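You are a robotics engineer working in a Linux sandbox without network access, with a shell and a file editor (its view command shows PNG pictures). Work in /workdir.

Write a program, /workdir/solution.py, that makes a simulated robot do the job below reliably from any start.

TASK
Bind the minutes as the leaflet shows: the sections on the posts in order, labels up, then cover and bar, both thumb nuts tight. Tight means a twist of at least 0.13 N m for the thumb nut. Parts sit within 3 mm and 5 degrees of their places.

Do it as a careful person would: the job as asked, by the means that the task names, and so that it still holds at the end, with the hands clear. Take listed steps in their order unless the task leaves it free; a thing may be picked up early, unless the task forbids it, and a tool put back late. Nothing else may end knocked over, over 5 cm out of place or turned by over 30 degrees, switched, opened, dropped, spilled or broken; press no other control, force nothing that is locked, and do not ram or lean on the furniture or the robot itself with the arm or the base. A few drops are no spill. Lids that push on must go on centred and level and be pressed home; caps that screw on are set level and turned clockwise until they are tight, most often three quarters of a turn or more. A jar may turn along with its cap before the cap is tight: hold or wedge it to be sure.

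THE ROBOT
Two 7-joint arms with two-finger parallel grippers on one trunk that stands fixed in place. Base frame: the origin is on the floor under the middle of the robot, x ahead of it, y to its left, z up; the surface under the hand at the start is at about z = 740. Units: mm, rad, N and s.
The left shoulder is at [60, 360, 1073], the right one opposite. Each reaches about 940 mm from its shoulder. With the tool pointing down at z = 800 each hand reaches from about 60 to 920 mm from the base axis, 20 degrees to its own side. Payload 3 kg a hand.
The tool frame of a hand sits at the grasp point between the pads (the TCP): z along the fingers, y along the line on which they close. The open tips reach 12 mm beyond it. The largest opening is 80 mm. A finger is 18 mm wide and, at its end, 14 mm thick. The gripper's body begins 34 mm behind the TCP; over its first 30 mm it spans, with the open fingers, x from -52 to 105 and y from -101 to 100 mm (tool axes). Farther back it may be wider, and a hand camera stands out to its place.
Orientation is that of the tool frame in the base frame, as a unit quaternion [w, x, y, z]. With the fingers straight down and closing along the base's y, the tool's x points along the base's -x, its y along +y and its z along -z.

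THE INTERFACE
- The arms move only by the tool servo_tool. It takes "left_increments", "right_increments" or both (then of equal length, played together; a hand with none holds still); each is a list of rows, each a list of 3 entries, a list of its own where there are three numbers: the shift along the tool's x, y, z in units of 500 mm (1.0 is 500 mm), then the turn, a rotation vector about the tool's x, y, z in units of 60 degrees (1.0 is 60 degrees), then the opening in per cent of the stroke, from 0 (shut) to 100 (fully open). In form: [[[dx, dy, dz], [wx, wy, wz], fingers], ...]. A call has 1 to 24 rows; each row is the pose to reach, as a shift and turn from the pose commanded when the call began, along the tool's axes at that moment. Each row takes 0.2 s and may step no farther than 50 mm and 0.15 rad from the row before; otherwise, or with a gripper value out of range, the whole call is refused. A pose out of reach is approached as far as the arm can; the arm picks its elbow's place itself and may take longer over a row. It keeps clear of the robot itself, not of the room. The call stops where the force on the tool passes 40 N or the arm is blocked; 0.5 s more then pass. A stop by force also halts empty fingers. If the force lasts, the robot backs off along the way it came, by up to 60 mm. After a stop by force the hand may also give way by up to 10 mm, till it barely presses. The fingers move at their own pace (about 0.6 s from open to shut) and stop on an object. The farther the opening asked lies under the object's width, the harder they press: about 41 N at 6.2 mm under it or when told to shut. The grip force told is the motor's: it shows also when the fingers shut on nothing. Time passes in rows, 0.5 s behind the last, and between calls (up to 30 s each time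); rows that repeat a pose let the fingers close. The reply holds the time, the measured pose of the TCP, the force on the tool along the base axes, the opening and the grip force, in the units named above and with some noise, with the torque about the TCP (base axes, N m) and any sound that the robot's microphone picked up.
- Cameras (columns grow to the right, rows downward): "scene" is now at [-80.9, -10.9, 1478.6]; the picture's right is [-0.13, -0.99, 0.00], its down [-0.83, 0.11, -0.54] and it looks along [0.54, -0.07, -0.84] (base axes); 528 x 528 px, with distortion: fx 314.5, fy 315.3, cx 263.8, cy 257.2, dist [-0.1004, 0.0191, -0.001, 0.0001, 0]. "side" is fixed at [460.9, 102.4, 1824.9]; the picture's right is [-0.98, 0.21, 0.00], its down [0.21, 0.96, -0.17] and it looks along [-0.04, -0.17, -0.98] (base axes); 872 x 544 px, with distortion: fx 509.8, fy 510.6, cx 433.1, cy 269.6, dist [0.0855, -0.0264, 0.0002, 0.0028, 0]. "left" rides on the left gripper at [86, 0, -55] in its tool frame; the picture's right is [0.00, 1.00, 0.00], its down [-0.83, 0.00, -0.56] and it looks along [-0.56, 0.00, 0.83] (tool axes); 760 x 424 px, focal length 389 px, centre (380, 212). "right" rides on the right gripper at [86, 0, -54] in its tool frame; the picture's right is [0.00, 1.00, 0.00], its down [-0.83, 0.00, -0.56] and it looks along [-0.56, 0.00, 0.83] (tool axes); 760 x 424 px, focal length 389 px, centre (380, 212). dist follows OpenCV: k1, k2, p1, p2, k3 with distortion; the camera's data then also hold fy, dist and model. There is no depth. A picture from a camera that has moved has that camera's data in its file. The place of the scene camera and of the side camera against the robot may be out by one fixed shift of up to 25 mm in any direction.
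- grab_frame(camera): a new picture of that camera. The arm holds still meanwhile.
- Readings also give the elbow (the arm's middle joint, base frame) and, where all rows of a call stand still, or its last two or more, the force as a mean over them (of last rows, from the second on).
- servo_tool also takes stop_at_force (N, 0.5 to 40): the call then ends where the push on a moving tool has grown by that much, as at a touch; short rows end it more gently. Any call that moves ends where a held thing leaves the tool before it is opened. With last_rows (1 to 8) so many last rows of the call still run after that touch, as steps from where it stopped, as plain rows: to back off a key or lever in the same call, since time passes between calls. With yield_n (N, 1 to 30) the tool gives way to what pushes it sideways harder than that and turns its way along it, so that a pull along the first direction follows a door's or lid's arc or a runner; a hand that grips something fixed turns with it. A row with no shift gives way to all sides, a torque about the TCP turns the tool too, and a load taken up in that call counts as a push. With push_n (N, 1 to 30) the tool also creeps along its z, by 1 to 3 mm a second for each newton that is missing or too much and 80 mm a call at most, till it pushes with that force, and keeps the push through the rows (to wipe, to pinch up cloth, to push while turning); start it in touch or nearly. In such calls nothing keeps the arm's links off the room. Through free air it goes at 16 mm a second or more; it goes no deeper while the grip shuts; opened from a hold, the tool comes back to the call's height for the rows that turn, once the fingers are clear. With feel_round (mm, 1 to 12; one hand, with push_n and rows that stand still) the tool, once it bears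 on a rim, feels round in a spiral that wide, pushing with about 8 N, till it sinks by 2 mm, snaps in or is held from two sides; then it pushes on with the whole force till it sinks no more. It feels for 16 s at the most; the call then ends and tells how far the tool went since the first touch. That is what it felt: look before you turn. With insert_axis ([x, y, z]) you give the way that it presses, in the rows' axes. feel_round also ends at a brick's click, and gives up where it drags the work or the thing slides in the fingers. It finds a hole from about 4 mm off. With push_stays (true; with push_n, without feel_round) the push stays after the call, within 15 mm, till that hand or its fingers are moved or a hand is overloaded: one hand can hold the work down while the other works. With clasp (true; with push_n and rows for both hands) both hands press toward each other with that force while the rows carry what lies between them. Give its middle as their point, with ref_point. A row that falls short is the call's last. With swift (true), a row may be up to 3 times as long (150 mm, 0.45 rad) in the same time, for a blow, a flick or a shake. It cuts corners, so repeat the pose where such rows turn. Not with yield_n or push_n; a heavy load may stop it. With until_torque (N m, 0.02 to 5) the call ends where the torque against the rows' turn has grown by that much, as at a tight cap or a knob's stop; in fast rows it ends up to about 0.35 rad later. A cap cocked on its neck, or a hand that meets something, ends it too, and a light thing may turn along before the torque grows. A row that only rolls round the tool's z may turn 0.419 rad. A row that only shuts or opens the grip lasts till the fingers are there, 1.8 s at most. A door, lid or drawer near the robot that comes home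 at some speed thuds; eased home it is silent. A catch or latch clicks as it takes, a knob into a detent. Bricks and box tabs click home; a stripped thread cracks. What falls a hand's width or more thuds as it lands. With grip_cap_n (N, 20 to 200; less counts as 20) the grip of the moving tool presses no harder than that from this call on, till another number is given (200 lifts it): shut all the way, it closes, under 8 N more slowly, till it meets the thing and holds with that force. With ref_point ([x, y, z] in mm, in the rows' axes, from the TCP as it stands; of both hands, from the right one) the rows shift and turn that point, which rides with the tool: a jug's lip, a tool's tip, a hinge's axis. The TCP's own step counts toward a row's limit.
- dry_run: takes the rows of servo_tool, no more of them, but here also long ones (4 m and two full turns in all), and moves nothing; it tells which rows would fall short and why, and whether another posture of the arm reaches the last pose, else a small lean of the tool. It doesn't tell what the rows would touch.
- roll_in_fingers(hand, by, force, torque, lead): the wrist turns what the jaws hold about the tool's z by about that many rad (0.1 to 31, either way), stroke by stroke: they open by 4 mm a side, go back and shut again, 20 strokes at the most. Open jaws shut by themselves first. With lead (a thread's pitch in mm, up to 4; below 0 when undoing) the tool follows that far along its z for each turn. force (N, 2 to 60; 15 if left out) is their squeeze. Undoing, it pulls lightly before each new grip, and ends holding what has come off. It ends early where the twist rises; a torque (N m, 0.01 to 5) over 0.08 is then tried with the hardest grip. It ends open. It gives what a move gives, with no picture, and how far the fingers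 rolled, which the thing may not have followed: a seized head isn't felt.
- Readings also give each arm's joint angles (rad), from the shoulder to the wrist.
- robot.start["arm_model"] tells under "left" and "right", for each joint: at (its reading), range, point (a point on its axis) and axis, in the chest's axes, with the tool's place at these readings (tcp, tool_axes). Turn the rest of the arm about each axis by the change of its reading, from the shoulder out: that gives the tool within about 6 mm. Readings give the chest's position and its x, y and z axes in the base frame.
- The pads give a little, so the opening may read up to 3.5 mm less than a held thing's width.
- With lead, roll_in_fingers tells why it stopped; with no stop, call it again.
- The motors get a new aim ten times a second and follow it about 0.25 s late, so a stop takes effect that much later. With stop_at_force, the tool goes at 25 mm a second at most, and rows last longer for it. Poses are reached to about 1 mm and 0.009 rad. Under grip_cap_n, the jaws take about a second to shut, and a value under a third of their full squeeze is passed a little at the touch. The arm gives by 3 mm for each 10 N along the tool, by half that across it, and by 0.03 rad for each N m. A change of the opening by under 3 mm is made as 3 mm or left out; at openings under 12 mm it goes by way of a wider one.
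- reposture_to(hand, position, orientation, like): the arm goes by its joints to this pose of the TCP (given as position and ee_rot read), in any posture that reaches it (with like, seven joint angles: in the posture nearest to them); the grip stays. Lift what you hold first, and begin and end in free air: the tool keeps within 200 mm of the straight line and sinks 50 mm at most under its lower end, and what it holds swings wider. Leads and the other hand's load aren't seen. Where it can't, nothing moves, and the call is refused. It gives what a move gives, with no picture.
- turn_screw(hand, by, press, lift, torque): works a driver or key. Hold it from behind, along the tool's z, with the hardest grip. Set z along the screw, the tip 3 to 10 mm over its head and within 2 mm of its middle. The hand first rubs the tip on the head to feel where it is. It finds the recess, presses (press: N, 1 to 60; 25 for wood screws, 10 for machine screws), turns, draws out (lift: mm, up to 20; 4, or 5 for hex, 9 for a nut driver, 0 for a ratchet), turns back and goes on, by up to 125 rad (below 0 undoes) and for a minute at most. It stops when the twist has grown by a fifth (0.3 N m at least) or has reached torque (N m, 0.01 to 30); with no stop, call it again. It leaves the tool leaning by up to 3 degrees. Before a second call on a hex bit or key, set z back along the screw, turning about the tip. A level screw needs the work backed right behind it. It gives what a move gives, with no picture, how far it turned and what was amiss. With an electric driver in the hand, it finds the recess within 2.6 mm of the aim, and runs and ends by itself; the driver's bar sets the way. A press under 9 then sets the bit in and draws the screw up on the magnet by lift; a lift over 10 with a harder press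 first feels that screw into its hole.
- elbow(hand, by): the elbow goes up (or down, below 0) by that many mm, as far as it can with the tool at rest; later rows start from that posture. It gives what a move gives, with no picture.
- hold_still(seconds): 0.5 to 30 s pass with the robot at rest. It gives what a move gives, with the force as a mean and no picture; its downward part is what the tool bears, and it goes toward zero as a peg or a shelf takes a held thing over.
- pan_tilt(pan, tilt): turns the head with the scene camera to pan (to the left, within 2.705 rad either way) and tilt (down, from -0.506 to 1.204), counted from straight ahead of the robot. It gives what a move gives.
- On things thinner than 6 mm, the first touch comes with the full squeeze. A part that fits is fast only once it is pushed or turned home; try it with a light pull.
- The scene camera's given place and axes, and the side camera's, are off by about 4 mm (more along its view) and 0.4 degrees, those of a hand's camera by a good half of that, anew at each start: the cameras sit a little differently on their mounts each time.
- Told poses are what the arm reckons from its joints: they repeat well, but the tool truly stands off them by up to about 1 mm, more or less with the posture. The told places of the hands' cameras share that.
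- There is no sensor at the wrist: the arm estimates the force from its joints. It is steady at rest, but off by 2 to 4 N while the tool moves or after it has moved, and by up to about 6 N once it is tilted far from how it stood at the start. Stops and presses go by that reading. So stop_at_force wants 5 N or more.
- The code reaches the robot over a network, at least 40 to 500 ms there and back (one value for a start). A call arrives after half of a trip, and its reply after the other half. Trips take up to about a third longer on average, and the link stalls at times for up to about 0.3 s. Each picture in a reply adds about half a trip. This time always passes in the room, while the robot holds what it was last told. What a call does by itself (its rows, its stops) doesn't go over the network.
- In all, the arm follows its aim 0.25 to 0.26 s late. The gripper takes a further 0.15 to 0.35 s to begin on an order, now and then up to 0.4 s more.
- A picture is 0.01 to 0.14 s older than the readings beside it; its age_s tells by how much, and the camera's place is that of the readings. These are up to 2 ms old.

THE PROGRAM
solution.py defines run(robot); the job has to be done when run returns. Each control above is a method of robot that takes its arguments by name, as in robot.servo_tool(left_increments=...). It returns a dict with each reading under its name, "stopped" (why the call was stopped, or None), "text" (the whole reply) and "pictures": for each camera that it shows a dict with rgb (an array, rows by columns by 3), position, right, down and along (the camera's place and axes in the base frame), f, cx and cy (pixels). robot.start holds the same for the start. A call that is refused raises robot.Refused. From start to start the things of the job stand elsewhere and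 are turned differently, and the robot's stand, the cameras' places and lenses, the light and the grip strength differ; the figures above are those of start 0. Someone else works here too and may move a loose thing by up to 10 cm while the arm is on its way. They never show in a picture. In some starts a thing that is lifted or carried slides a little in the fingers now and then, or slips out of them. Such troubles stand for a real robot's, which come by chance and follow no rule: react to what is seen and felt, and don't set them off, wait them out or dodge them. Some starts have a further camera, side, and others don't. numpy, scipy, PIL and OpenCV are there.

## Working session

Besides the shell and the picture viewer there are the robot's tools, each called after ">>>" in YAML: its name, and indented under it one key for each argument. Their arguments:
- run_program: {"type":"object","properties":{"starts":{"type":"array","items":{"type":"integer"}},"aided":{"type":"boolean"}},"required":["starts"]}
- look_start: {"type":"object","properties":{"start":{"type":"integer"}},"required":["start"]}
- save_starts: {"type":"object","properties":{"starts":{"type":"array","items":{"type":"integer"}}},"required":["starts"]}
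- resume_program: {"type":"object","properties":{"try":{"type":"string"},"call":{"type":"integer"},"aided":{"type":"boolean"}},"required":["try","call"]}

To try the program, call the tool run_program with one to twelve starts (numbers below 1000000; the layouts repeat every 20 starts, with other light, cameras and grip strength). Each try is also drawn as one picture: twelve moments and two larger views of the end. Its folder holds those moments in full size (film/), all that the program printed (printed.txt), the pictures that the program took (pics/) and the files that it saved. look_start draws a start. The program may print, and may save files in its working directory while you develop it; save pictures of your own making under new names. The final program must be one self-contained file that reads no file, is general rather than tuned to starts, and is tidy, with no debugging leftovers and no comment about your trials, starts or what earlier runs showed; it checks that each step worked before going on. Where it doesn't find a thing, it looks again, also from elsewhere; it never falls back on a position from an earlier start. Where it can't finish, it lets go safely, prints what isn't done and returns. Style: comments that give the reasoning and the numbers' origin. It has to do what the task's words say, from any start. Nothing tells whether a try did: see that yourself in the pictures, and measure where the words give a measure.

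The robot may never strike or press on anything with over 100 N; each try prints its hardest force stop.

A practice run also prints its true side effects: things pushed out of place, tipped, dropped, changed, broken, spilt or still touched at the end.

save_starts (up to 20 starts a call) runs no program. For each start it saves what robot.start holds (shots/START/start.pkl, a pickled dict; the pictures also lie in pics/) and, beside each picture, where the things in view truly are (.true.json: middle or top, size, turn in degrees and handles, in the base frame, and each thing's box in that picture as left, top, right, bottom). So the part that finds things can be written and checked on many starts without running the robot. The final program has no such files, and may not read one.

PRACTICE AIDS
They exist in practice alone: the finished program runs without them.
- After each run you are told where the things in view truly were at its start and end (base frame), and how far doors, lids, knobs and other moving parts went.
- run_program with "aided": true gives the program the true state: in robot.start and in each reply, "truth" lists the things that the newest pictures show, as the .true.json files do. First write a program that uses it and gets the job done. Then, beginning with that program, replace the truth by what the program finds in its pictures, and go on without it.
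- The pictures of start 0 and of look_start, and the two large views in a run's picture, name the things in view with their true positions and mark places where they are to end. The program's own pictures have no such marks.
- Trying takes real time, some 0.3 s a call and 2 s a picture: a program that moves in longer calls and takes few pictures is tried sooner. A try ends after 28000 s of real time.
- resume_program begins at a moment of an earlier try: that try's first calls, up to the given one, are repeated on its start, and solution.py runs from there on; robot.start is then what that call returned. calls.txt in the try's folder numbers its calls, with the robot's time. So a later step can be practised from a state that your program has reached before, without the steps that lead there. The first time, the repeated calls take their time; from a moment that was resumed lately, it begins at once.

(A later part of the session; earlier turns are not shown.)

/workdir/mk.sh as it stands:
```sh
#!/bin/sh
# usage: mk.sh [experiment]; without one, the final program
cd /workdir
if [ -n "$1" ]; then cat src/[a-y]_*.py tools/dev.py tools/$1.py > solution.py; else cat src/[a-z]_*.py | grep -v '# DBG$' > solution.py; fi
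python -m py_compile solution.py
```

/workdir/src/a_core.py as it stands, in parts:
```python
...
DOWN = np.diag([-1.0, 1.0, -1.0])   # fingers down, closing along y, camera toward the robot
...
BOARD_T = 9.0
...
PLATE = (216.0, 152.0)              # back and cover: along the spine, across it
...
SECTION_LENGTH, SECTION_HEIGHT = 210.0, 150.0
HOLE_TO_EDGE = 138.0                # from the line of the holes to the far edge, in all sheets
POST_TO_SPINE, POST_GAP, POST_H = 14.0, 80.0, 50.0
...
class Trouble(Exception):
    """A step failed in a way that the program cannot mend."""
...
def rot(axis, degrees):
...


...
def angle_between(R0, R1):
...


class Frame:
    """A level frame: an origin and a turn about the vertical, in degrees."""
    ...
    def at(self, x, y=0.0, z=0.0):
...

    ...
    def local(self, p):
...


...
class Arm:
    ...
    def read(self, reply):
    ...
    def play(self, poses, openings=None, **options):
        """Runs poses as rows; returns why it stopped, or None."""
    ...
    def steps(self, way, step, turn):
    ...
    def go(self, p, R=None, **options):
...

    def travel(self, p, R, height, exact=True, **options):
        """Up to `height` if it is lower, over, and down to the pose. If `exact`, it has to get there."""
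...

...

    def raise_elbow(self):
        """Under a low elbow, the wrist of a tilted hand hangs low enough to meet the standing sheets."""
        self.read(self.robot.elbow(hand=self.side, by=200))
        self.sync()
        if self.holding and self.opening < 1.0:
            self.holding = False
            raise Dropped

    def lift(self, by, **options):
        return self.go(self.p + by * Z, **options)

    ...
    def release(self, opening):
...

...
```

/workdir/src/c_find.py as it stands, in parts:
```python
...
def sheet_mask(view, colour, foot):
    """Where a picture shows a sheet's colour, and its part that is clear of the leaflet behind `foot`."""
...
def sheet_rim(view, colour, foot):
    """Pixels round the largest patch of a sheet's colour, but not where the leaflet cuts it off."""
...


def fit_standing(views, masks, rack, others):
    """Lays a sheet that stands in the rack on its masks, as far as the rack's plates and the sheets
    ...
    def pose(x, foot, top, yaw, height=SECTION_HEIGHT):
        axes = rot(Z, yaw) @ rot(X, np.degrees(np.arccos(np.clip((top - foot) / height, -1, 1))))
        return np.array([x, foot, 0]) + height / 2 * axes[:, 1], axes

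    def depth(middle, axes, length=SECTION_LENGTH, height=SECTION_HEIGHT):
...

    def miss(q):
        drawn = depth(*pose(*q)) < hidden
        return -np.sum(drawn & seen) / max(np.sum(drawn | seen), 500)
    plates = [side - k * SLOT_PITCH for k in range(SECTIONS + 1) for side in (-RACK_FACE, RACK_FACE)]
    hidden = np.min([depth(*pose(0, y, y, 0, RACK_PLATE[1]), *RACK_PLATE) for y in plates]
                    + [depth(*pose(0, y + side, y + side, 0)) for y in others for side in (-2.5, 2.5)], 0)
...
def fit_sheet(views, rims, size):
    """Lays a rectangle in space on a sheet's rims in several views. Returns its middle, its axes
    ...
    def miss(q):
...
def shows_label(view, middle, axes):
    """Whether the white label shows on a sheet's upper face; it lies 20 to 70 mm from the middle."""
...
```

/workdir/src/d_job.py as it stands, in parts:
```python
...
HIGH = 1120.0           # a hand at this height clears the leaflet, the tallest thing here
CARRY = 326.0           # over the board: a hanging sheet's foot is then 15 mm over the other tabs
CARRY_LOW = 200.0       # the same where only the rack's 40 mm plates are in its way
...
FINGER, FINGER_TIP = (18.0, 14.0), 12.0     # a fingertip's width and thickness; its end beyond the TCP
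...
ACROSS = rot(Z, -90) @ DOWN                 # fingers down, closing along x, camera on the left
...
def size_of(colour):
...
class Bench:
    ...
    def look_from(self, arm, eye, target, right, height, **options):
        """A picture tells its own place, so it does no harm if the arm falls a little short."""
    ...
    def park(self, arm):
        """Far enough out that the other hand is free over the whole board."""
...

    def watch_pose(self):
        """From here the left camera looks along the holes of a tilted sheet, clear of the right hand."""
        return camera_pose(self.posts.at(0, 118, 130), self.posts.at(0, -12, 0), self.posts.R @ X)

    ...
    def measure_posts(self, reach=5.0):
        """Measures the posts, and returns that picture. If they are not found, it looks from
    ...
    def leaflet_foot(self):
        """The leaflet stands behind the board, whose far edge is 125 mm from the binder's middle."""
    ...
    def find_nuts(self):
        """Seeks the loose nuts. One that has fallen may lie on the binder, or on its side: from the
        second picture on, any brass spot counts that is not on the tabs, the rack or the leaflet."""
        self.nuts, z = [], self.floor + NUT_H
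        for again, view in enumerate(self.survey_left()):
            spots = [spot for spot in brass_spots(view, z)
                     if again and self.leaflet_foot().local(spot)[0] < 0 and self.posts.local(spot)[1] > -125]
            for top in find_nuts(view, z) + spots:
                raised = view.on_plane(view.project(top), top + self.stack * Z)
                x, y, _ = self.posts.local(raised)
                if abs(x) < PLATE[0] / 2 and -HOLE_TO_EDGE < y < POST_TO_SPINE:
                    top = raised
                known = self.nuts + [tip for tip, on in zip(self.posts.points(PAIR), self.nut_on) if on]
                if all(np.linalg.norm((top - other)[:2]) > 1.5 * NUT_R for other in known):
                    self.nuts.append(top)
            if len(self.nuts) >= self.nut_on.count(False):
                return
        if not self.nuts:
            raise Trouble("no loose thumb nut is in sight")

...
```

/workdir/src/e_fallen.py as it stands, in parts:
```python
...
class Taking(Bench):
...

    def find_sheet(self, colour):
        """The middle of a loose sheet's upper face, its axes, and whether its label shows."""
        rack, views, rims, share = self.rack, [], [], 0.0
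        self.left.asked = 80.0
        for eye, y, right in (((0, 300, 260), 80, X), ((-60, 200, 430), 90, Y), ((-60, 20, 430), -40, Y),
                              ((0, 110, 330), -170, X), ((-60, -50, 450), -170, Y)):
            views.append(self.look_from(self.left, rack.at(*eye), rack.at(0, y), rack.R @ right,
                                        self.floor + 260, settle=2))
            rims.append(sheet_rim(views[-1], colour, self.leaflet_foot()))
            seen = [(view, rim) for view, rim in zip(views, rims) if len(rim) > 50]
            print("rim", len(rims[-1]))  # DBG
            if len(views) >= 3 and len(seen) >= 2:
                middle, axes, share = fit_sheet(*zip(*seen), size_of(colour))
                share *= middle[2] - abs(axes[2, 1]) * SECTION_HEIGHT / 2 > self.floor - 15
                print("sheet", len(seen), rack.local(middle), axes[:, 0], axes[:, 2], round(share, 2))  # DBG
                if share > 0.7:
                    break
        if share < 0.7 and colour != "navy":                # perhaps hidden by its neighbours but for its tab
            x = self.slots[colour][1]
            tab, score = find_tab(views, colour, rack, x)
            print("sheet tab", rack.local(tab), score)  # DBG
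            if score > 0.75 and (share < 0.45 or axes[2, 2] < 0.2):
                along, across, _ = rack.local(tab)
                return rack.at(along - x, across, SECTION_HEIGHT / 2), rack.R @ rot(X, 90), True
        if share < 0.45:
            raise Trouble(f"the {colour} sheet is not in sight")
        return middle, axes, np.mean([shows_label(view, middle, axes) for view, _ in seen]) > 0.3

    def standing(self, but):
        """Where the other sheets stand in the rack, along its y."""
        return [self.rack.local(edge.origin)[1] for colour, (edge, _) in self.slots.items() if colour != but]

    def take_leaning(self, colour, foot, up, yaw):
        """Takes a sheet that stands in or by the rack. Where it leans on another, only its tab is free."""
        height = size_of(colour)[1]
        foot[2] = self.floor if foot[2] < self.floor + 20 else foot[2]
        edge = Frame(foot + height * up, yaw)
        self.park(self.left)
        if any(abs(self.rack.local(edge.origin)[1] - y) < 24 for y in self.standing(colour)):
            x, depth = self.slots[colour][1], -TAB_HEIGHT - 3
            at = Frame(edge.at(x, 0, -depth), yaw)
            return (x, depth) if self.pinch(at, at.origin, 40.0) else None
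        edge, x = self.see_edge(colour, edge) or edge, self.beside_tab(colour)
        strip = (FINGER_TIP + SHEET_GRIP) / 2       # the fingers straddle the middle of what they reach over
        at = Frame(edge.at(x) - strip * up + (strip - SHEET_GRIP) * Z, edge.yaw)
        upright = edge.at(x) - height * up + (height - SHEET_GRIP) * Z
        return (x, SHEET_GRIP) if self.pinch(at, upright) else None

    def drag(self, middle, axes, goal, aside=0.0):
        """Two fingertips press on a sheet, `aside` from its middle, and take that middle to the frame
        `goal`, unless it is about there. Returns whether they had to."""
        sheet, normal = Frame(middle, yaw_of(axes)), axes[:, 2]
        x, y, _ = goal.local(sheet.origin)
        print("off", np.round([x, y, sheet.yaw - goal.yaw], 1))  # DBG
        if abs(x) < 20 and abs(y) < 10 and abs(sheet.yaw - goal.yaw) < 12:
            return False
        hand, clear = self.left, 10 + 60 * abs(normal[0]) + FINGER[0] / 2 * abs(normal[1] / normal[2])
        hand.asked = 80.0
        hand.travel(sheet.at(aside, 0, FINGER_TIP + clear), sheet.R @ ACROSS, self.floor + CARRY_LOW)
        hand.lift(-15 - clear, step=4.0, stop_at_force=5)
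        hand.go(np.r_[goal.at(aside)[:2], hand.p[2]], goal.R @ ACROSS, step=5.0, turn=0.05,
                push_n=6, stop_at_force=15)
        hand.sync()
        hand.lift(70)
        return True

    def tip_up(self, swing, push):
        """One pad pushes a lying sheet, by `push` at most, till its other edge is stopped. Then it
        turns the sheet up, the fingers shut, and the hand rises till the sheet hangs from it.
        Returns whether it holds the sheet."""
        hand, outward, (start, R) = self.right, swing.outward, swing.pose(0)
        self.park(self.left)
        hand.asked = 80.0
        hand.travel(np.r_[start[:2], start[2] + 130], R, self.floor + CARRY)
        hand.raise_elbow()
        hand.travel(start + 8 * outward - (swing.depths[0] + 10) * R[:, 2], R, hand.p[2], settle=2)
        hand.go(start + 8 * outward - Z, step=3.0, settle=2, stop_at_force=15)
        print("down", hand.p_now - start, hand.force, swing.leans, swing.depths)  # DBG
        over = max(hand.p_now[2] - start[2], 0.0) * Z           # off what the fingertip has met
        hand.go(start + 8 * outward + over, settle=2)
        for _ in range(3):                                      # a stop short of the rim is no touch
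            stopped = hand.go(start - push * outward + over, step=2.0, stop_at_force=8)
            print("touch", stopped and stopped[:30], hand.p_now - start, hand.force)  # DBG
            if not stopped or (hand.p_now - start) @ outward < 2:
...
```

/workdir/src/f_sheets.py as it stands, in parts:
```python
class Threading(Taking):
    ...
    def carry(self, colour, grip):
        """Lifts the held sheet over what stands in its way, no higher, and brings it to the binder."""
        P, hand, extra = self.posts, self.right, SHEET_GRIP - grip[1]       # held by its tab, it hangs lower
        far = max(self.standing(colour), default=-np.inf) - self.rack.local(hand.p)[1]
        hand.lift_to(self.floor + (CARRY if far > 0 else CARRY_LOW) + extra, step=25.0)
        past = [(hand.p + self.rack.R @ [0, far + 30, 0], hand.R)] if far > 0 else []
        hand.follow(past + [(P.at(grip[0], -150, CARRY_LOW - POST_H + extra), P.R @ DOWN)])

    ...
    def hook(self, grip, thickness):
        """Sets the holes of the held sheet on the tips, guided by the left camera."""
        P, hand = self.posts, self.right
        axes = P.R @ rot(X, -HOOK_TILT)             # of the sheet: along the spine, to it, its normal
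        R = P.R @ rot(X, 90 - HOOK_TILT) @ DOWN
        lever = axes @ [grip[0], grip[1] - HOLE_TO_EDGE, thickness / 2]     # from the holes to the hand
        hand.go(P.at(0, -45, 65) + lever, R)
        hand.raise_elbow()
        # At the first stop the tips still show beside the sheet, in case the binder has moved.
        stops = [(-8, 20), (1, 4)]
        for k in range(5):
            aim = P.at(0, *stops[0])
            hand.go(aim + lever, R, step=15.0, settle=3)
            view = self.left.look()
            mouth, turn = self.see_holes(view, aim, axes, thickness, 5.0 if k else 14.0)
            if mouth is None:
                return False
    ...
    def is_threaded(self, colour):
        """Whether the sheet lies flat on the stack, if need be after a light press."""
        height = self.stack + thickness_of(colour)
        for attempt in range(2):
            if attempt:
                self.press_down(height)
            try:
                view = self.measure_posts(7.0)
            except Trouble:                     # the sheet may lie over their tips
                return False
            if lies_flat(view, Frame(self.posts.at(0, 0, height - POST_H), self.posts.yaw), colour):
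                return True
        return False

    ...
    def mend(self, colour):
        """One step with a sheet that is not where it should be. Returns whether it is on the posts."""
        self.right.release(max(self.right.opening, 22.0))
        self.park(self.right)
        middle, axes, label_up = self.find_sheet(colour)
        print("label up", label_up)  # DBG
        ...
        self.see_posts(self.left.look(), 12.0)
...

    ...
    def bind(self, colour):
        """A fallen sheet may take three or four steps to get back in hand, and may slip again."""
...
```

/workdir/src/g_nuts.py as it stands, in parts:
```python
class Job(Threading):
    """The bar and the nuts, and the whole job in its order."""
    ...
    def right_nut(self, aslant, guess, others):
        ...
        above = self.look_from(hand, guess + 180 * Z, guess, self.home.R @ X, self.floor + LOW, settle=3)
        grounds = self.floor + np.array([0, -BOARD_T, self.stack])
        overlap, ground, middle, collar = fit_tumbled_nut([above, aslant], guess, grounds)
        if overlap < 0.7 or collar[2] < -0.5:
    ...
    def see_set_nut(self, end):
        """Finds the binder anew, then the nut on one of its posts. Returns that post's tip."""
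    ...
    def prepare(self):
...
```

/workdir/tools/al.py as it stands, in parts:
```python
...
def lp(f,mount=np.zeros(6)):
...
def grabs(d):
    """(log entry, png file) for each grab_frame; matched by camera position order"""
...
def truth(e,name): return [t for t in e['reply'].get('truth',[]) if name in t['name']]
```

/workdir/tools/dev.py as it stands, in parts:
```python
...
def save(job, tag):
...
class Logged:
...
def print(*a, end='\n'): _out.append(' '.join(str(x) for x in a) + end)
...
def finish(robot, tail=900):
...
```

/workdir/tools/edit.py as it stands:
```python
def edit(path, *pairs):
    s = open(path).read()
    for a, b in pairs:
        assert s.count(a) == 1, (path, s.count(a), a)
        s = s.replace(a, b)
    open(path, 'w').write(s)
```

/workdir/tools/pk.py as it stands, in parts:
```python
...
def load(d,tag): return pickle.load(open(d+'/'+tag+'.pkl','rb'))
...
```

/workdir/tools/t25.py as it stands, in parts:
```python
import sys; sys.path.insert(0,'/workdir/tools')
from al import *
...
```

```bash
cd /workdir && python - <<'E'
import sys; sys.path.insert(0,'/workdir/tools')
from edit import edit
s=open('/workdir/src/e_fallen.py').read()
a=s.index('    def find_sheet('); b=s.index('    def take_leaning(')
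new='''    def standing(self, but):
        """Where the other sheets stand in the rack, along its y."""
        return [self.rack.local(edge.origin)[1] for colour, (edge, _) in self.slots.items() if colour != but]

    def seek_in_rack(self, colour):
        """Between its neighbours a sheet shows little, so the right camera looks in from three places."""
        rack = self.rack
        self.park(self.left)
        self.right.asked = 80.0
        views = [self.look_from(self.right, rack.at(-40, y, 420), rack.at(0, y / 4 - 85), rack.R @ Y, HIGH, settle=2)
                 for y in (50, -115, -280)]
        self.park(self.right)
        masks = [sheet_mask(view, colour, self.leaflet_foot()) for view in views]
        return fit_standing(views, masks, rack, self.standing(colour))

    def find_sheet(self, colour):
        """The middle of a loose sheet's upper face, its axes, and whether its label shows."""
        *in_rack, overlap = self.seek_in_rack(colour)
        print("in rack", self.rack.local(in_rack[0]), in_rack[1][:, 1], round(overlap, 2))  # DBG
        if overlap > 0.6:
            return *in_rack, True
        rack, views, rims, share = self.rack, [], [], 0.0
        self.left.asked = 80.0
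        for eye, y, right in (((0, 300, 260), 80, X), ((-60, 200, 430), 90, Y), ((-60, 20, 430), -40, Y),
                              ((0, 110, 330), -170, X), ((-60, -50, 450), -170, Y)):
            views.append(self.look_from(self.left, rack.at(*eye), rack.at(0, y), rack.R @ right,
                                        self.floor + 260, settle=2))
            rims.append(sheet_rim(views[-1], colour, self.leaflet_foot()))
            seen = [(view, rim) for view, rim in zip(views, rims) if len(rim) > 50]
            print("rim", len(rims[-1]))  # DBG
            if len(views) >= 3 and len(seen) >= 2:
                middle, axes, share = fit_sheet(*zip(*seen), size_of(colour))
                share *= middle[2] - abs(axes[2, 1]) * SECTION_HEIGHT / 2 > self.floor - 15
                print("sheet", len(seen), rack.local(middle), axes[:, 0], axes[:, 2], round(share, 2))  # DBG
                if share > 0.7:
                    break
        if share < 0.7 and overlap > 0.4:
            return *in_rack, True
        if share < 0.45:
            raise Trouble(f"the {colour} sheet is not in sight")
        return middle, axes, np.mean([shows_label(view, middle, axes) for view, _ in seen]) > 0.3

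'''
s=s[:a]+new+s[b:]
open('/workdir/src/e_fallen.py','w').write(s)
edit('/workdir/src/e_fallen.py',
("""        edge = Frame(foot + height * up, yaw)
        self.park(self.left)
""","""        edge = Frame(foot + height * up, yaw)
        self.park(self.left)
"""),
("""        hand, clear = self.left, 10 + 60 * abs(normal[0]) + FINGER[0] / 2 * abs(normal[1] / normal[2])
        hand.asked = 80.0
        hand.travel(sheet.at(aside, 0, FINGER_TIP + clear), sheet.R @ ACROSS, self.floor + CARRY_LOW)
        hand.lift(-15 - clear, step=4.0, stop_at_force=5)
        hand.go(np.r_[goal.at(aside)[:2], hand.p[2]], goal.R @ ACROSS, step=5.0, turn=0.05,
""","""        hand, across, height = self.left, ACROSS, self.floor + CARRY_LOW
        if self.rack.local(middle)[1] < 0:                      # over the rack, the right arm reaches better
            self.park(self.left)
            hand, across, height = self.right, rot(Z, 180) @ ACROSS, self.floor + CARRY
        clear = 10 + 60 * abs(normal[0]) + FINGER[0] / 2 * abs(normal[1] / normal[2])
        hand.asked = 80.0
        hand.travel(sheet.at(aside, 0, FINGER_TIP + clear), sheet.R @ across, height)
        hand.lift(-15 - clear, step=4.0, stop_at_force=5)
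        hand.go(np.r_[goal.at(aside)[:2], hand.p[2]], goal.R @ across, step=5.0, turn=0.05,
"""),
("""        hand.travel(np.r_[start[:2], start[2] + 130], R, self.floor + CARRY)
        hand.raise_elbow()
""","""        hand.travel(start + 130 * Z, self.rack.R @ DOWN, self.floor + CARRY)
        hand.tilt_to(hand.p, R)
"""),
)
edit('/workdir/src/a_core.py',
('''    def raise_elbow(self):
        """Under a low elbow, the wrist of a tilted hand hangs low enough to meet the standing sheets."""
''','''    def raise_elbow(self):
'''),
('''    def lift(self, by, **options):''','''    def tilt_to(self, p, R):
        """Tilts the hand in two halves, with the elbow kept high. Under a low elbow the wrist
        can bend the other way, and then the forearm hangs low enough to meet the standing sheets."""
        poses = self.steps([(p, R)], 40.0, 0.13)
        for half in (poses[:len(poses) // 2], poses[len(poses) // 2:]):
            self.raise_elbow()
            self.play(half)
        self.raise_elbow()

    def lift(self, by, **options):'''),
)
edit('/workdir/src/f_sheets.py',
("""        far = max(self.standing(colour), default=-np.inf) - self.rack.local(hand.p)[1]
""","""        far = max(self.standing(colour), default=-np.inf) + 30 - self.rack.local(hand.p)[1]
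"""),
("self.rack.R @ [0, far + 30, 0]","self.rack.R @ [0, far, 0]"),
("""        hand.go(P.at(0, -45, 65) + lever, R)
        hand.raise_elbow()
""","""        hand.tilt_to(P.at(0, -45, 65) + lever, R)
"""),
("""        self.right.release(max(self.right.opening, 22.0))
        self.park(self.right)
""","""        self.right.release(max(self.right.opening, 22.0))
"""),
)
edit('/workdir/src/g_nuts.py',
("""            if attempt:
                self.measure_posts()
            if attempt or not self.nuts:
""","""            if attempt and any(self.nut_on):            # that nut hides its tip
                self.see_set_nut(1 - end)
            elif attempt:
                self.measure_posts()
            if attempt or not self.nuts:
"""),
("""        grounds = self.floor + np.array([0, -BOARD_T, self.stack])
""","""        grounds = self.floor + np.array([self.stack] if self.is_over_binder(guess) else [0, -BOARD_T])
"""),
)
edit('/workdir/src/d_job.py',
("""                x, y, _ = self.posts.local(raised)
                if abs(x) < PLATE[0] / 2 and -HOLE_TO_EDGE < y < POST_TO_SPINE:
                    top = raised
""","""                top = raised if self.is_over_binder(raised) else top
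"""),
("""    def watch_pose(self):""","""    def is_over_binder(self, point):
        x, y, _ = self.posts.local(point)
        return abs(x) < PLATE[0] / 2 and -HOLE_TO_EDGE < y < POST_TO_SPINE

    def watch_pose(self):"""),
)
E
grep -n "def find_tab" src/*.py; ./mk.sh && echo BUILT; grep -h "^ways" runs/07[3-6]*/out.txt | sed 's/np.float64//g' | cut -c1-110
```

```text
BUILT
ways [((0.945), 749, [-0.0, -0.0, -1.0]), ((0.897), 749, [0.0, 0.0, 1.0])] 0.897
ways [((0.959), 749, [-0.0, -0.0, -1.0]), ((0.89), 749, [0.0, 0.0, 1.0])] 0.89
ways [((0.933), 749, [-0.0, -0.0, -1.0]), ((0.909), 749, [0.0, 0.0, 1.0])] 0.909
ways [((0.967), 749, [-0.0, -0.0, -1.0]), ((0.897), 749, [0.0, 0.0, 1.0])] 0.897
ways [((0.847), 785, [-0.0, -0.0, -1.0]), ((0.8), 785, [0.0, 0.0, 1.0])] 0.8
ways [((0.955), 749, [-0.0, -0.0, -1.0]), ((0.895), 749, [0.0, 0.0, 1.0])] 0.895
ways [((0.879), 749, [0.6, 0.8, 0.0]), ((0.857), 749, [0.7, 0.7, 0.0])] 0.659
ways [((0.483), 749, [0.0, 0.0, 1.0]), ((0.476), 749, [-0.0, -0.0, -1.0])] 0.483
ways [((0.964), 749, [-0.0, -0.0, -1.0]), ((0.904), 749, [0.0, 0.0, 1.0])] 0.904
ways [((0.956), 749, [-0.0, -0.0, -1.0]), ((0.912), 749, [0.0, 0.0, 1.0])] 0.912
ways [((0.869), 785, [-0.0, -0.0, -1.0]), ((0.813), 785, [0.0, 0.0, 1.0])] 0.813
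ways [((0.945), 749, [-0.0, -0.0, -1.0]), ((0.894), 749, [0.0, 0.0, 1.0])] 0.894
ways [((0.919), 749, [1.0, 0.3, 0.0]), ((0.882), 749, [1.0, 0.1, 0.0])] 0.695
ways [((0.955), 749, [0.0, 0.0, 1.0]), ((0.888), 740, [-0.0, -0.0, -1.0])] 0.955
ways [((0.921), 749, [-1.0, -0.2, 0.0]), ((0.92), 749, [-0.9, -0.3, 0.0])] 0.655
ways [((0.959), 749, [-0.0, -0.0, -1.0]), ((0.887), 749, [0.0, 0.0, 1.0])] 0.887
ways [((0.958), 749, [-0.0, -0.0, -1.0]), ((0.887), 749, [0.0, 0.0, 1.0])] 0.887
ways [((0.95), 749, [-0.0, -0.0, -1.0]), ((0.89), 749, [0.0, 0.0, 1.0])] 0.89
ways [((0.92), 749, [1.0, 0.3, 0.0]), ((0.897), 749, [1.0, 0.1, 0.0])] 0.704
ways [((0.483), 749, [0.0, 0.0, 1.0]), ((0.476), 749, [-0.0, -0.0, -1.0])] 0.483
ways [((0.966), 749, [0.0, 0.0, 1.0]), ((0.878), 740, [-0.0, -0.0, -1.0])] 0.966
ways [((0.911), 749, [-1.0, -0.2, 0.0]), ((0.91), 749, [-0.9, -0.3, 0.0])] 0.66
ways [((0.951), 749, [-0.0, -0.0, -1.0]), ((0.891), 749, [0.0, 0.0, 1.0])] 0.891
ways [((0.921), 752, [0.0, 0.0, 1.0]), ((0.918), 749, [-0.0, -0.0, -1.0])] 0.921
ways [((0.954), 749, [-0.0, -0.0, -1.0]), ((0.875), 749, [0.0, 0.0, 1.0])] 0.875
ways [((0.946), 751, [0.0, 0.0, 1.0]), ((0.943), 748, [-0.0, -0.0, -1.0])] 0.946
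```

```bash
cd /workdir && cat > tools/x9.py <<'E'
def run(robot):
    robot = Logged(robot); job = Job(robot)
    rng = np.random.default_rng(int(np.sum(robot.start['pictures']['left']['rgb'].astype(np.int64))) % 2**31)
    hand = job.right; play = hand.play; st = dict(s=None); lines = []
    def play2(poses, openings=None, **o):
        if st['s'] is not None and hand.holding:
            for n, (p, R) in enumerate(poses):
                tilt = np.degrees(angle_between(R, job.rack.R @ DOWN)); _, y, z = job.rack.local(p)
                if (y + tilt if y > st['y0'] + 12 else st['y0'] + z - 326) > st['s']:
                    lines.append(f"\n{st['c']} y{y:.0f} z{z:.0f} t{tilt:.0f}"); st['s'] = None
                    m = min(len(poses), n + 4); hand.holding = False
                    play(poses[:m], [0.] * n + [20.] * (m - n))
                    save(job, f'drop_{robot.n + 1}'); lines.append(f'@{robot.n}')
                    raise Dropped
        return play(poses, openings, **o)
    hand.play = play2
    fs = job.find_sheet
    def find_sheet(colour):
        m, A, up = fs(colour); l = job.rack.local(m)
        lines.append(f"{'U' if up else 'D'}({l[1]:.0f},{l[2]:.0f},{np.degrees(np.arctan2(-A[1, 2], A[2, 2])):.0f})")
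        return m, A, up
    job.find_sheet = find_sheet
    try:
        for i, colour in enumerate(job.prepare() + ['navy']):
            st['y0'] = y0 = job.rack.local(job.slots[colour][0].origin)[1]
            st['c'] = job.colour = colour
            u = rng.uniform(); st['s'] = rng.uniform(y0 - 130, y0 - 10) if u < .2 and i != 2 and i < 4 else rng.uniform(y0 + 12, 30) if u < .65 else rng.uniform(30, 195)
            job.bind(colour); lines.append('ok')
    except Exception as e:
        lines.append(f'FAILED {robot.n} ' + traceback.format_exc()[-100:])
    save(job, 'end')
    finish(robot, 1); builtins.print(' '.join(lines), ''.join(_out).count('HOOK FAILED'), 'hook fails', ''.join(_out).count('blocked'), 'blocked')
E
./mk.sh x9 && echo BUILT
```

```text
BUILT
```

>>> run_program:
  starts: [410,401,409,412,415,406]
  aided: true

```text
start 410: the program ran to its end; ended at 585 s after 299 calls; force stops 2, the hardest at 40 N; side effects: minutes blue is still touched; picture: runs/077_start410/film.png
truly, at the start (base frame, mm): orange section middle [408.0, -118.0, 829.0], turned 40.0 degrees; purple section middle [408.0, -235.0, 829.0], turned 39.0 degrees; blue section middle [408.0, -40.0, 829.0], turned 39.0 degrees; green section middle [408.0, -157.0, 829.0], turned 38.0 degrees; yellow section middle [408.0, -79.0, 829.0], turned 37.0 degrees; red section middle [408.0, -196.0, 829.0], turned 37.0 degrees; binder cover middle [408.0, -274.0, 825.0], turned -53.0 degrees; clamp bar middle [418.0, 310.0, 763.0], turned -90.0 degrees; thumb nut middle [382.0, 487.0, 756.0], turned -35.0 degrees; thumb nut middle [418.0, 257.0, 756.0], turned 144.0 degrees; binder leaflet middle [668.0, 167.0, 873.0], turned -89.0 degrees; binder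 back middle [423.0, 120.0, 774.0], turned -90.0 degrees; binding board middle [388.0, 100.0, 764.0], turned -90.0 degrees; loudspeaker middle [713.0, -450.0, 816.0], turned -90.0 degrees; white plug middle [585.0, -454.0, 747.0], turned -90.0 degrees; white lead middle [494.0, -490.0, 743.0]
truly, at the end (base frame, mm): orange section middle [422.0, 53.0, 751.0], turned 92.0 degrees; purple section middle [408.0, -236.0, 829.0], turned 45.0 degrees; blue section middle [408.0, -43.0, 830.0], turned -90.0 degrees; green section middle [408.0, -158.0, 829.0], turned 44.0 degrees; yellow section middle [408.0, -80.0, 829.0], turned 43.0 degrees; red section middle [408.0, -197.0, 829.0], turned 43.0 degrees; binder cover middle [408.0, -275.0, 825.0], turned -47.0 degrees; clamp bar middle [418.0, 309.0, 763.0], turned -90.0 degrees; thumb nut middle [382.0, 487.0, 756.0], turned -36.0 degrees; thumb nut middle [418.0, 409.0, 756.0], turned 144.0 degrees; binding board middle [388.0, 99.0, 764.0], turned -90.0 degrees; binder back middle [424.0, 208.0, 774.0], turned -90.0 degrees; binder leaflet middle [668.0, 167.0, 873.0], turned -89.0 degrees; white lead middle [494.0, -490.0, 743.0]; white plug middle [585.0, -454.0, 747.0], turned -90.0 degrees; white plug middle [585.0, -526.0, 747.0], turned -90.0 degrees



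orange y54 z301 t0 @52 U(142,5,4) U(176,3,2) U(194,3,2) U(209,3,2) U(185,72,73) U(238,4,3) U(241,0,-0) U(137,4,3) U(218,0,-0) U(190,0,-0) U(98,4,3) FAILED 298 olour} sheet did not go on the posts")
<run_path>.Trouble: the orange sheet did not go on the posts
 3 hook fails 0 blocked

start 401: the program ran to its end; ended at 407 s after 219 calls; force stops 0; side effects: none; picture: runs/077_start401/film.png
truly, at the start (base frame, mm): orange section middle [558.0, -168.0, 829.0], turned 39.0 degrees; purple section middle [558.0, -285.0, 829.0], turned 38.0 degrees; blue section middle [558.0, -90.0, 829.0], turned 37.0 degrees; green section middle [558.0, -207.0, 829.0], turned 37.0 degrees; yellow section middle [558.0, -129.0, 829.0], turned 36.0 degrees; red section middle [558.0, -246.0, 829.0], turned 36.0 degrees; binder cover middle [558.0, -324.0, 825.0], turned -52.0 degrees; clamp bar middle [568.0, 260.0, 763.0], turned -90.0 degrees; thumb nut middle [691.0, 250.0, 756.0], turned 149.0 degrees; thumb nut middle [435.0, 351.0, 756.0], turned 85.0 degrees; binder back middle [573.0, 70.0, 774.0], turned -90.0 degrees; binding board middle [538.0, 50.0, 764.0], turned -90.0 degrees; binder leaflet middle [821.0, -41.0, 873.0], turned -93.0 degrees
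truly, at the end (base frame, mm): orange section middle [564.0, -1.0, 754.0], turned 90.0 degrees; purple section middle [558.0, -285.0, 829.0], turned 49.0 degrees; blue section middle [558.0, -89.0, 829.0], turned 48.0 degrees; green section middle [558.0, -207.0, 829.0], turned 48.0 degrees; yellow section middle [558.0, -129.0, 829.0], turned 47.0 degrees; red section middle [558.0, -246.0, 829.0], turned 46.0 degrees; binder cover middle [558.0, -324.0, 825.0], turned -54.0 degrees; clamp bar middle [568.0, 260.0, 763.0], turned -90.0 degrees; thumb nut middle [567.0, 359.0, 756.0], turned 149.0 degrees; thumb nut middle [435.0, 351.0, 756.0], turned 84.0 degrees; binding board middle [538.0, 50.0, 764.0], turned -90.0 degrees; binder back middle [573.0, 143.0, 774.0], turned -90.0 degrees; binder leaflet middle [821.0, -41.0, 873.0], turned -93.0 degrees; white lead middle [644.0, -540.0, 743.0]



orange y-6 z326 t0 @52 U(117,1,1) U(78,4,3) U(80,3,2) U(81,2,1) U(80,3,2) U(83,0,-0) U(79,5,4) U(81,2,2) U(83,0,-0) U(81,2,2) U(84,0,-0) FAILED 218 olour} sheet did not go on the posts")
<run_path>.Trouble: the orange sheet did not go on the posts
 0 hook fails 0 blocked

start 409: the program ran to its end; ended at 332 s after 174 calls; force stops 0; side effects: none; picture: runs/077_start409/film.png
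truly, at the start (base frame, mm): orange section middle [608.0, -268.0, 829.0], turned 32.0 degrees; purple section middle [608.0, -385.0, 829.0], turned 32.0 degrees; blue section middle [608.0, -190.0, 829.0], turned 31.0 degrees; green section middle [608.0, -307.0, 829.0], turned 31.0 degrees; yellow section middle [608.0, -229.0, 829.0], turned 30.0 degrees; red section middle [608.0, -346.0, 829.0], turned 30.0 degrees; binder cover middle [608.0, -424.0, 825.0], turned -46.0 degrees; clamp bar middle [618.0, 160.0, 763.0], turned -90.0 degrees; thumb nut middle [713.0, 313.0, 756.0], turned 110.0 degrees; thumb nut middle [698.0, 95.0, 756.0], turned -106.0 degrees; binder back middle [623.0, -30.0, 774.0], turned -90.0 degrees; binding board middle [588.0, -50.0, 764.0], turned -90.0 degrees; white lead middle [694.0, -640.0, 743.0]; white plug middle [785.0, -604.0, 747.0], turned -90.0 degrees; white plug middle [785.0, -676.0, 747.0], turned -90.0 degrees
truly, at the end (base frame, mm): orange section middle [589.0, -102.0, 754.0], turned 90.0 degrees; purple section middle [608.0, -385.0, 829.0], turned 43.0 degrees; blue section middle [608.0, -190.0, 829.0], turned 42.0 degrees; green section middle [608.0, -307.0, 829.0], turned 42.0 degrees; yellow section middle [608.0, -229.0, 829.0], turned 41.0 degrees; red section middle [608.0, -346.0, 829.0], turned 40.0 degrees; binder cover middle [608.0, -424.0, 825.0], turned -48.0 degrees; clamp bar middle [618.0, 160.0, 763.0], turned -90.0 degrees; thumb nut middle [713.0, 313.0, 756.0], turned 110.0 degrees; thumb nut middle [619.0, 262.0, 756.0], turned -105.0 degrees; binding board middle [588.0, -50.0, 764.0], turned -90.0 degrees; binder back middle [624.0, 45.0, 774.0], turned -90.0 degrees; binder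 leaflet middle [881.0, -14.0, 873.0], turned -92.0 degrees



orange y-42 z326 t0 @52 U(-43,75,89) U(224,0,-0) U(222,0,-0) U(216,0,-0) U(85,0,-0) U(82,3,2) U(82,3,2) FAILED 173 d(p)}: {stopped}")
<run_path>.Trouble: the left hand did not get to [ 591. -110.  773.]: fell short
 0 hook fails 0 blocked

start 412: the program ran to its end; ended at 430 s after 233 calls; force stops 0; side effects: none; picture: runs/077_start412/film.png
truly, at the start (base frame, mm): orange section middle [458.0, -268.0, 829.0], turned 47.0 degrees; purple section middle [458.0, -385.0, 829.0], turned 46.0 degrees; blue section middle [458.0, -190.0, 829.0], turned 45.0 degrees; green section middle [458.0, -307.0, 829.0], turned 44.0 degrees; yellow section middle [458.0, -229.0, 829.0], turned 43.0 degrees; red section middle [458.0, -346.0, 829.0], turned 42.0 degrees; binder cover middle [458.0, -424.0, 825.0], turned -58.0 degrees; clamp bar middle [468.0, 160.0, 763.0], turned -90.0 degrees; thumb nut middle [337.0, 107.0, 756.0], turned 180.0 degrees; thumb nut middle [425.0, 349.0, 756.0], turned 108.0 degrees; binder leaflet middle [752.0, -51.0, 873.0], turned -91.0 degrees; white lead middle [544.0, -640.0, 743.0]; white plug middle [635.0, -604.0, 747.0], turned -90.0 degrees; binder back middle [473.0, -30.0, 774.0], turned -90.0 degrees; white plug middle [635.0, -676.0, 747.0], turned -90.0 degrees; loudspeaker middle [763.0, -600.0, 816.0], turned -90.0 degrees
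truly, at the end (base frame, mm): orange section middle [465.0, -99.0, 754.0], turned 89.0 degrees; purple section middle [458.0, -385.0, 829.0], turned 46.0 degrees; blue section middle [458.0, -190.0, 829.0], turned 45.0 degrees; green section middle [458.0, -307.0, 829.0], turned 45.0 degrees; yellow section middle [458.0, -229.0, 829.0], turned 44.0 degrees; red section middle [458.0, -346.0, 829.0], turned 43.0 degrees; binder cover middle [458.0, -424.0, 825.0], turned -45.0 degrees; clamp bar middle [468.0, 160.0, 763.0], turned -90.0 degrees; thumb nut middle [467.0, 259.0, 756.0], turned 179.0 degrees; thumb nut middle [425.0, 349.0, 756.0], turned 108.0 degrees; binding board middle [438.0, -50.0, 764.0], turned -90.0 degrees; binder back middle [473.0, 49.0, 774.0], turned -90.0 degrees; binder leaflet middle [752.0, -51.0, 873.0], turned -91.0 degrees; white lead middle [544.0, -640.0, 743.0]; white plug middle [635.0, -604.0, 747.0], turned -90.0 degrees; white plug middle [635.0, -676.0, 747.0], turned -90.0 degrees



orange y77 z276 t0 @63 U(176,0,-0) U(92,4,3) U(83,4,3) U(81,5,4) U(82,4,3) U(83,4,3) U(82,4,3) U(82,4,3) U(83,2,2) U(82,4,3) U(82,4,3) FAILED 232 olour} sheet did not go on the posts")
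<run_path>.Trouble: the orange sheet did not go on the posts
 0 hook fails 0 blocked

start 415: the program ran to its end; ended at 495 s after 226 calls; force stops 3, the hardest at 40 N; side effects: none; picture: runs/077_start415/film.png
truly, at the start (base frame, mm): orange section middle [608.0, -168.0, 829.0], turned 44.0 degrees; purple section middle [608.0, -285.0, 829.0], turned 43.0 degrees; blue section middle [608.0, -90.0, 829.0], turned 43.0 degrees; green section middle [608.0, -207.0, 829.0], turned 42.0 degrees; yellow section middle [608.0, -129.0, 829.0], turned 41.0 degrees; red section middle [608.0, -246.0, 829.0], turned 40.0 degrees; binder cover middle [608.0, -324.0, 825.0], turned -55.0 degrees; clamp bar middle [618.0, 260.0, 763.0], turned -90.0 degrees; thumb nut middle [605.0, 342.0, 756.0], turned 69.0 degrees; thumb nut middle [525.0, 402.0, 756.0], turned 100.0 degrees; binder back middle [623.0, 70.0, 774.0], turned -90.0 degrees; binding board middle [588.0, 50.0, 764.0], turned -90.0 degrees; binder leaflet middle [906.0, 130.0, 873.0], turned -89.0 degrees; white lead middle [694.0, -540.0, 743.0]; white plug middle [785.0, -504.0, 747.0], turned -90.0 degrees
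truly, at the end (base frame, mm): orange section middle [620.0, -1.0, 751.0], turned 90.0 degrees; purple section middle [608.0, -285.0, 829.0], turned 47.0 degrees; blue section middle [608.0, -90.0, 829.0], turned 47.0 degrees; green section middle [608.0, -207.0, 829.0], turned 46.0 degrees; yellow section middle [608.0, -129.0, 829.0], turned 45.0 degrees; red section middle [608.0, -246.0, 829.0], turned 44.0 degrees; binder cover middle [608.0, -324.0, 825.0], turned -49.0 degrees; clamp bar middle [618.0, 260.0, 763.0], turned -90.0 degrees; thumb nut middle [605.0, 342.0, 756.0], turned 69.0 degrees; thumb nut middle [525.0, 402.0, 756.0], turned 100.0 degrees; binding board middle [588.0, 50.0, 764.0], turned -90.0 degrees; binder back middle [624.0, 159.0, 774.0], turned -90.0 degrees; binder leaflet middle [906.0, 130.0, 873.0], turned -89.0 degrees


U(227,4,3) 
orange y223 z141 t35 @66 U(228,0,-0) U(96,3,3) U(81,3,2) U(84,0,-0) U(83,2,1) U(83,0,-0) U(83,0,-0) U(82,0,-0) U(82,0,-0) U(83,0,-0) FAILED 225 olour} sheet did not go on the posts")
<run_path>.Trouble: the orange sheet did not go on the posts
 0 hook fails 0 blocked

start 406: the program ran to its end; ended at 815 s after 371 calls; force stops 0; side effects: none; picture: runs/077_start406/film.png
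truly, at the start (base frame, mm): orange section middle [458.0, -318.0, 829.0], turned 31.0 degrees; purple section middle [458.0, -435.0, 829.0], turned 31.0 degrees; blue section middle [458.0, -240.0, 829.0], turned 30.0 degrees; green section middle [458.0, -357.0, 829.0], turned 30.0 degrees; yellow section middle [458.0, -279.0, 829.0], turned 29.0 degrees; red section middle [458.0, -396.0, 829.0], turned 29.0 degrees; binder cover middle [458.0, -474.0, 825.0], turned -45.0 degrees; clamp bar middle [468.0, 110.0, 763.0], turned -90.0 degrees; thumb nut middle [573.0, 180.0, 756.0], turned -161.0 degrees; thumb nut middle [557.0, 43.0, 756.0], turned -68.0 degrees; binder back middle [473.0, -80.0, 774.0], turned -90.0 degrees; binder leaflet middle [741.0, 5.0, 873.0], turned -92.0 degrees; white lead middle [544.0, -690.0, 743.0]; binding board middle [438.0, -100.0, 764.0], turned -90.0 degrees; white plug middle [635.0, -654.0, 747.0], turned -90.0 degrees; white plug middle [635.0, -726.0, 747.0], turned -90.0 degrees
truly, at the end (base frame, mm): orange section middle [472.0, 1.0, 755.0], turned -92.0 degrees; purple section middle [463.0, -151.0, 756.0], turned 90.0 degrees; blue section middle [458.0, -240.0, 829.0], turned 46.0 degrees; green section middle [458.0, -357.0, 829.0], turned 45.0 degrees; yellow section middle [458.0, -279.0, 829.0], turned 45.0 degrees; red section middle [458.0, -396.0, 829.0], turned 44.0 degrees; binder cover middle [458.0, -474.0, 825.0], turned -32.0 degrees; clamp bar middle [468.0, 110.0, 763.0], turned -90.0 degrees; thumb nut middle [573.0, 180.0, 756.0], turned -161.0 degrees; thumb nut middle [468.0, 211.0, 756.0], turned -69.0 degrees; binding board middle [438.0, -100.0, 764.0], turned -90.0 degrees;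 binder back middle [471.0, 7.0, 774.0], turned -92.0 degrees; binder leaflet middle [741.0, 5.0, 873.0], turned -92.0 degrees; white lead middle [544.0, -690.0, 743.0]; white plug middle [635.0, -654.0, 747.0], turned -90.0 degrees; white plug middle [635.0, -726.0, 747.0], turned -90.0 degrees



orange y-78 z280 t0 @51 U(-80,75,91) ok 
purple y30 z326 t0 @99 U(137,8,7) U(216,6,4) U(224,7,6) U(224,8,6) U(225,7,5) U(176,6,4) U(230,4,3) U(84,7,6) U(82,8,6) U(81,8,6) U(81,7,6) FAILED 370 d(p)}: {stopped}")
<run_path>.Trouble: the left hand did not get to [ 464. -160.  779.]: fell short
 3 hook fails 0 blocked
```

```bash
cd /workdir && python - <<'E'
import sys; sys.path.insert(0,'/workdir/tools')
from edit import edit
edit('/workdir/src/c_find.py',
("""    def miss(q):
        drawn = depth(*pose(*q)) < hidden
""","""    def miss(q):
        if q[1] > 45 or abs(q[2] - q[1]) > 100:                 # that would not be standing in the rack
            return 0.0
        drawn = depth(*pose(*q)) < hidden
"""),
("np.degrees(np.arccos(np.clip((top - foot) / height, -1, 1)))","np.degrees(np.arccos((top - foot) / height))"),
)
E
cd tools && cat > t35.py <<'E'
from al import *
for d in sorted(glob.glob('/workdir/runs/'+sys.argv[1]+'*')):
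    st=pickle.load(open(f'{d}/end.pkl','rb'))
    rack=Frame(*st['rack'][1:]); home=Frame(*st['home'][1:]); foot=Frame(home.at(140,0,-50),home.yaw)
    G=[(e,f) for e,f in grabs(d) if 'seek_in_rack' in e['where']]
    for i in range(0,min(len(G),12),3):
        col='purple' if '406' in d and i>0 else 'orange'
        others=[rack.local(v[0][1])[1] for c,v in st['slots'].items() if c!=col]
        views=[lp(f) for e,f in G[i:i+3]]
        m,A,o=fit_standing(views,[sheet_mask(v,col,foot) for v in views],rack,others)
        t=truth(G[i][0],col)
        print(d[-3:],G[i][0]['n'],rack.local(m).round(),np.degrees(np.arcsin(A[1,1])).round(),round(o,2),[(rack.local(x['centre']).round(),x.get('tilt')) for x in t])
E
python t35.py 077
```

```text
401 56 [12. 86. 56.] 40.0 0.69 [(array([  5., 129.,   5.]), 178)]
401 71 [16. 59. 56.] 42.0 0.64 [(array([ 4., 94.,  5.]), 178)]
401 86 [15. 59. 56.] 41.0 0.63 [(array([ 4., 94.,  5.]), 178)]
401 101 [16. 56. 56.] 42.0 0.63 [(array([ 4., 94.,  5.]), 178)]
406 55 [ 13. -80.  75.] -1.0 0.72 [(array([ 12., -77.,  81.]), 90)]
406 103 [ 6. 93. 56.] 40.0 0.69 [(array([  0., 145.,  11.]), 175)]
406 118 [17. 93. 56.] 40.0 0.35 [(array([ 15., 219.,  12.]), 180)]
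406 147 [14. 92. 56.] 39.0 0.32 [(array([ 15., 227.,  12.]), 180)]
409 56 [  2. -43.  75.] 1.0 0.59 [(array([  1., -42., 121.]), 90)]
409 88 [-31.  93.  56.] 40.0 0.31 [(array([-40., 228.,   7.]), 180)]
409 103 [-27.  94.  56.] 40.0 0.31 [(array([-39., 226.,   7.]), 180)]
409 118 [-28.  93.  56.] 40.0 0.33 [(array([-39., 220.,   7.]), 180)]
410 56 [ 5. 93. 56.] 40.0 0.68 [(array([  3., 149.,   6.]), 178)]
410 71 [ 7. 92. 56.] 39.0 0.52 [(array([  7., 182.,   6.]), 180)]
410 86 [14. 93. 56.] 40.0 0.43 [(array([ 11., 198.,   6.]), 180)]
410 101 [19. 93. 56.] 40.0 0.37 [(array([ 16., 213.,   6.]), 180)]
412 67 [10. 94. 56.] 41.0 0.55 [(array([  7., 173.,   6.]), 180)]
412 82 [11. 59. 56.] 41.0 0.65 [(array([ 6., 96.,  5.]), 178)]
412 98 [12. 55. 56.] 41.0 0.66 [(array([ 7., 86.,  5.]), 179)]
412 113 [12. 62. 56.] 41.0 0.65 [(array([ 7., 85.,  5.]), 179)]
415 44 [17. 94. 56.] 41.0 0.32 [(array([ 12., 230.,   6.]), 180)]
415 70 [21. 93. 56.] 40.0 0.33 [(array([ 16., 230.,   6.]), 180)]
415 87 [16. 76. 56.] 41.0 0.67 [(array([  9., 104.,   5.]), 178)]
415 104 [18. 62. 56.] 42.0 0.64 [(array([ 9., 92.,  2.]), 180)]
```

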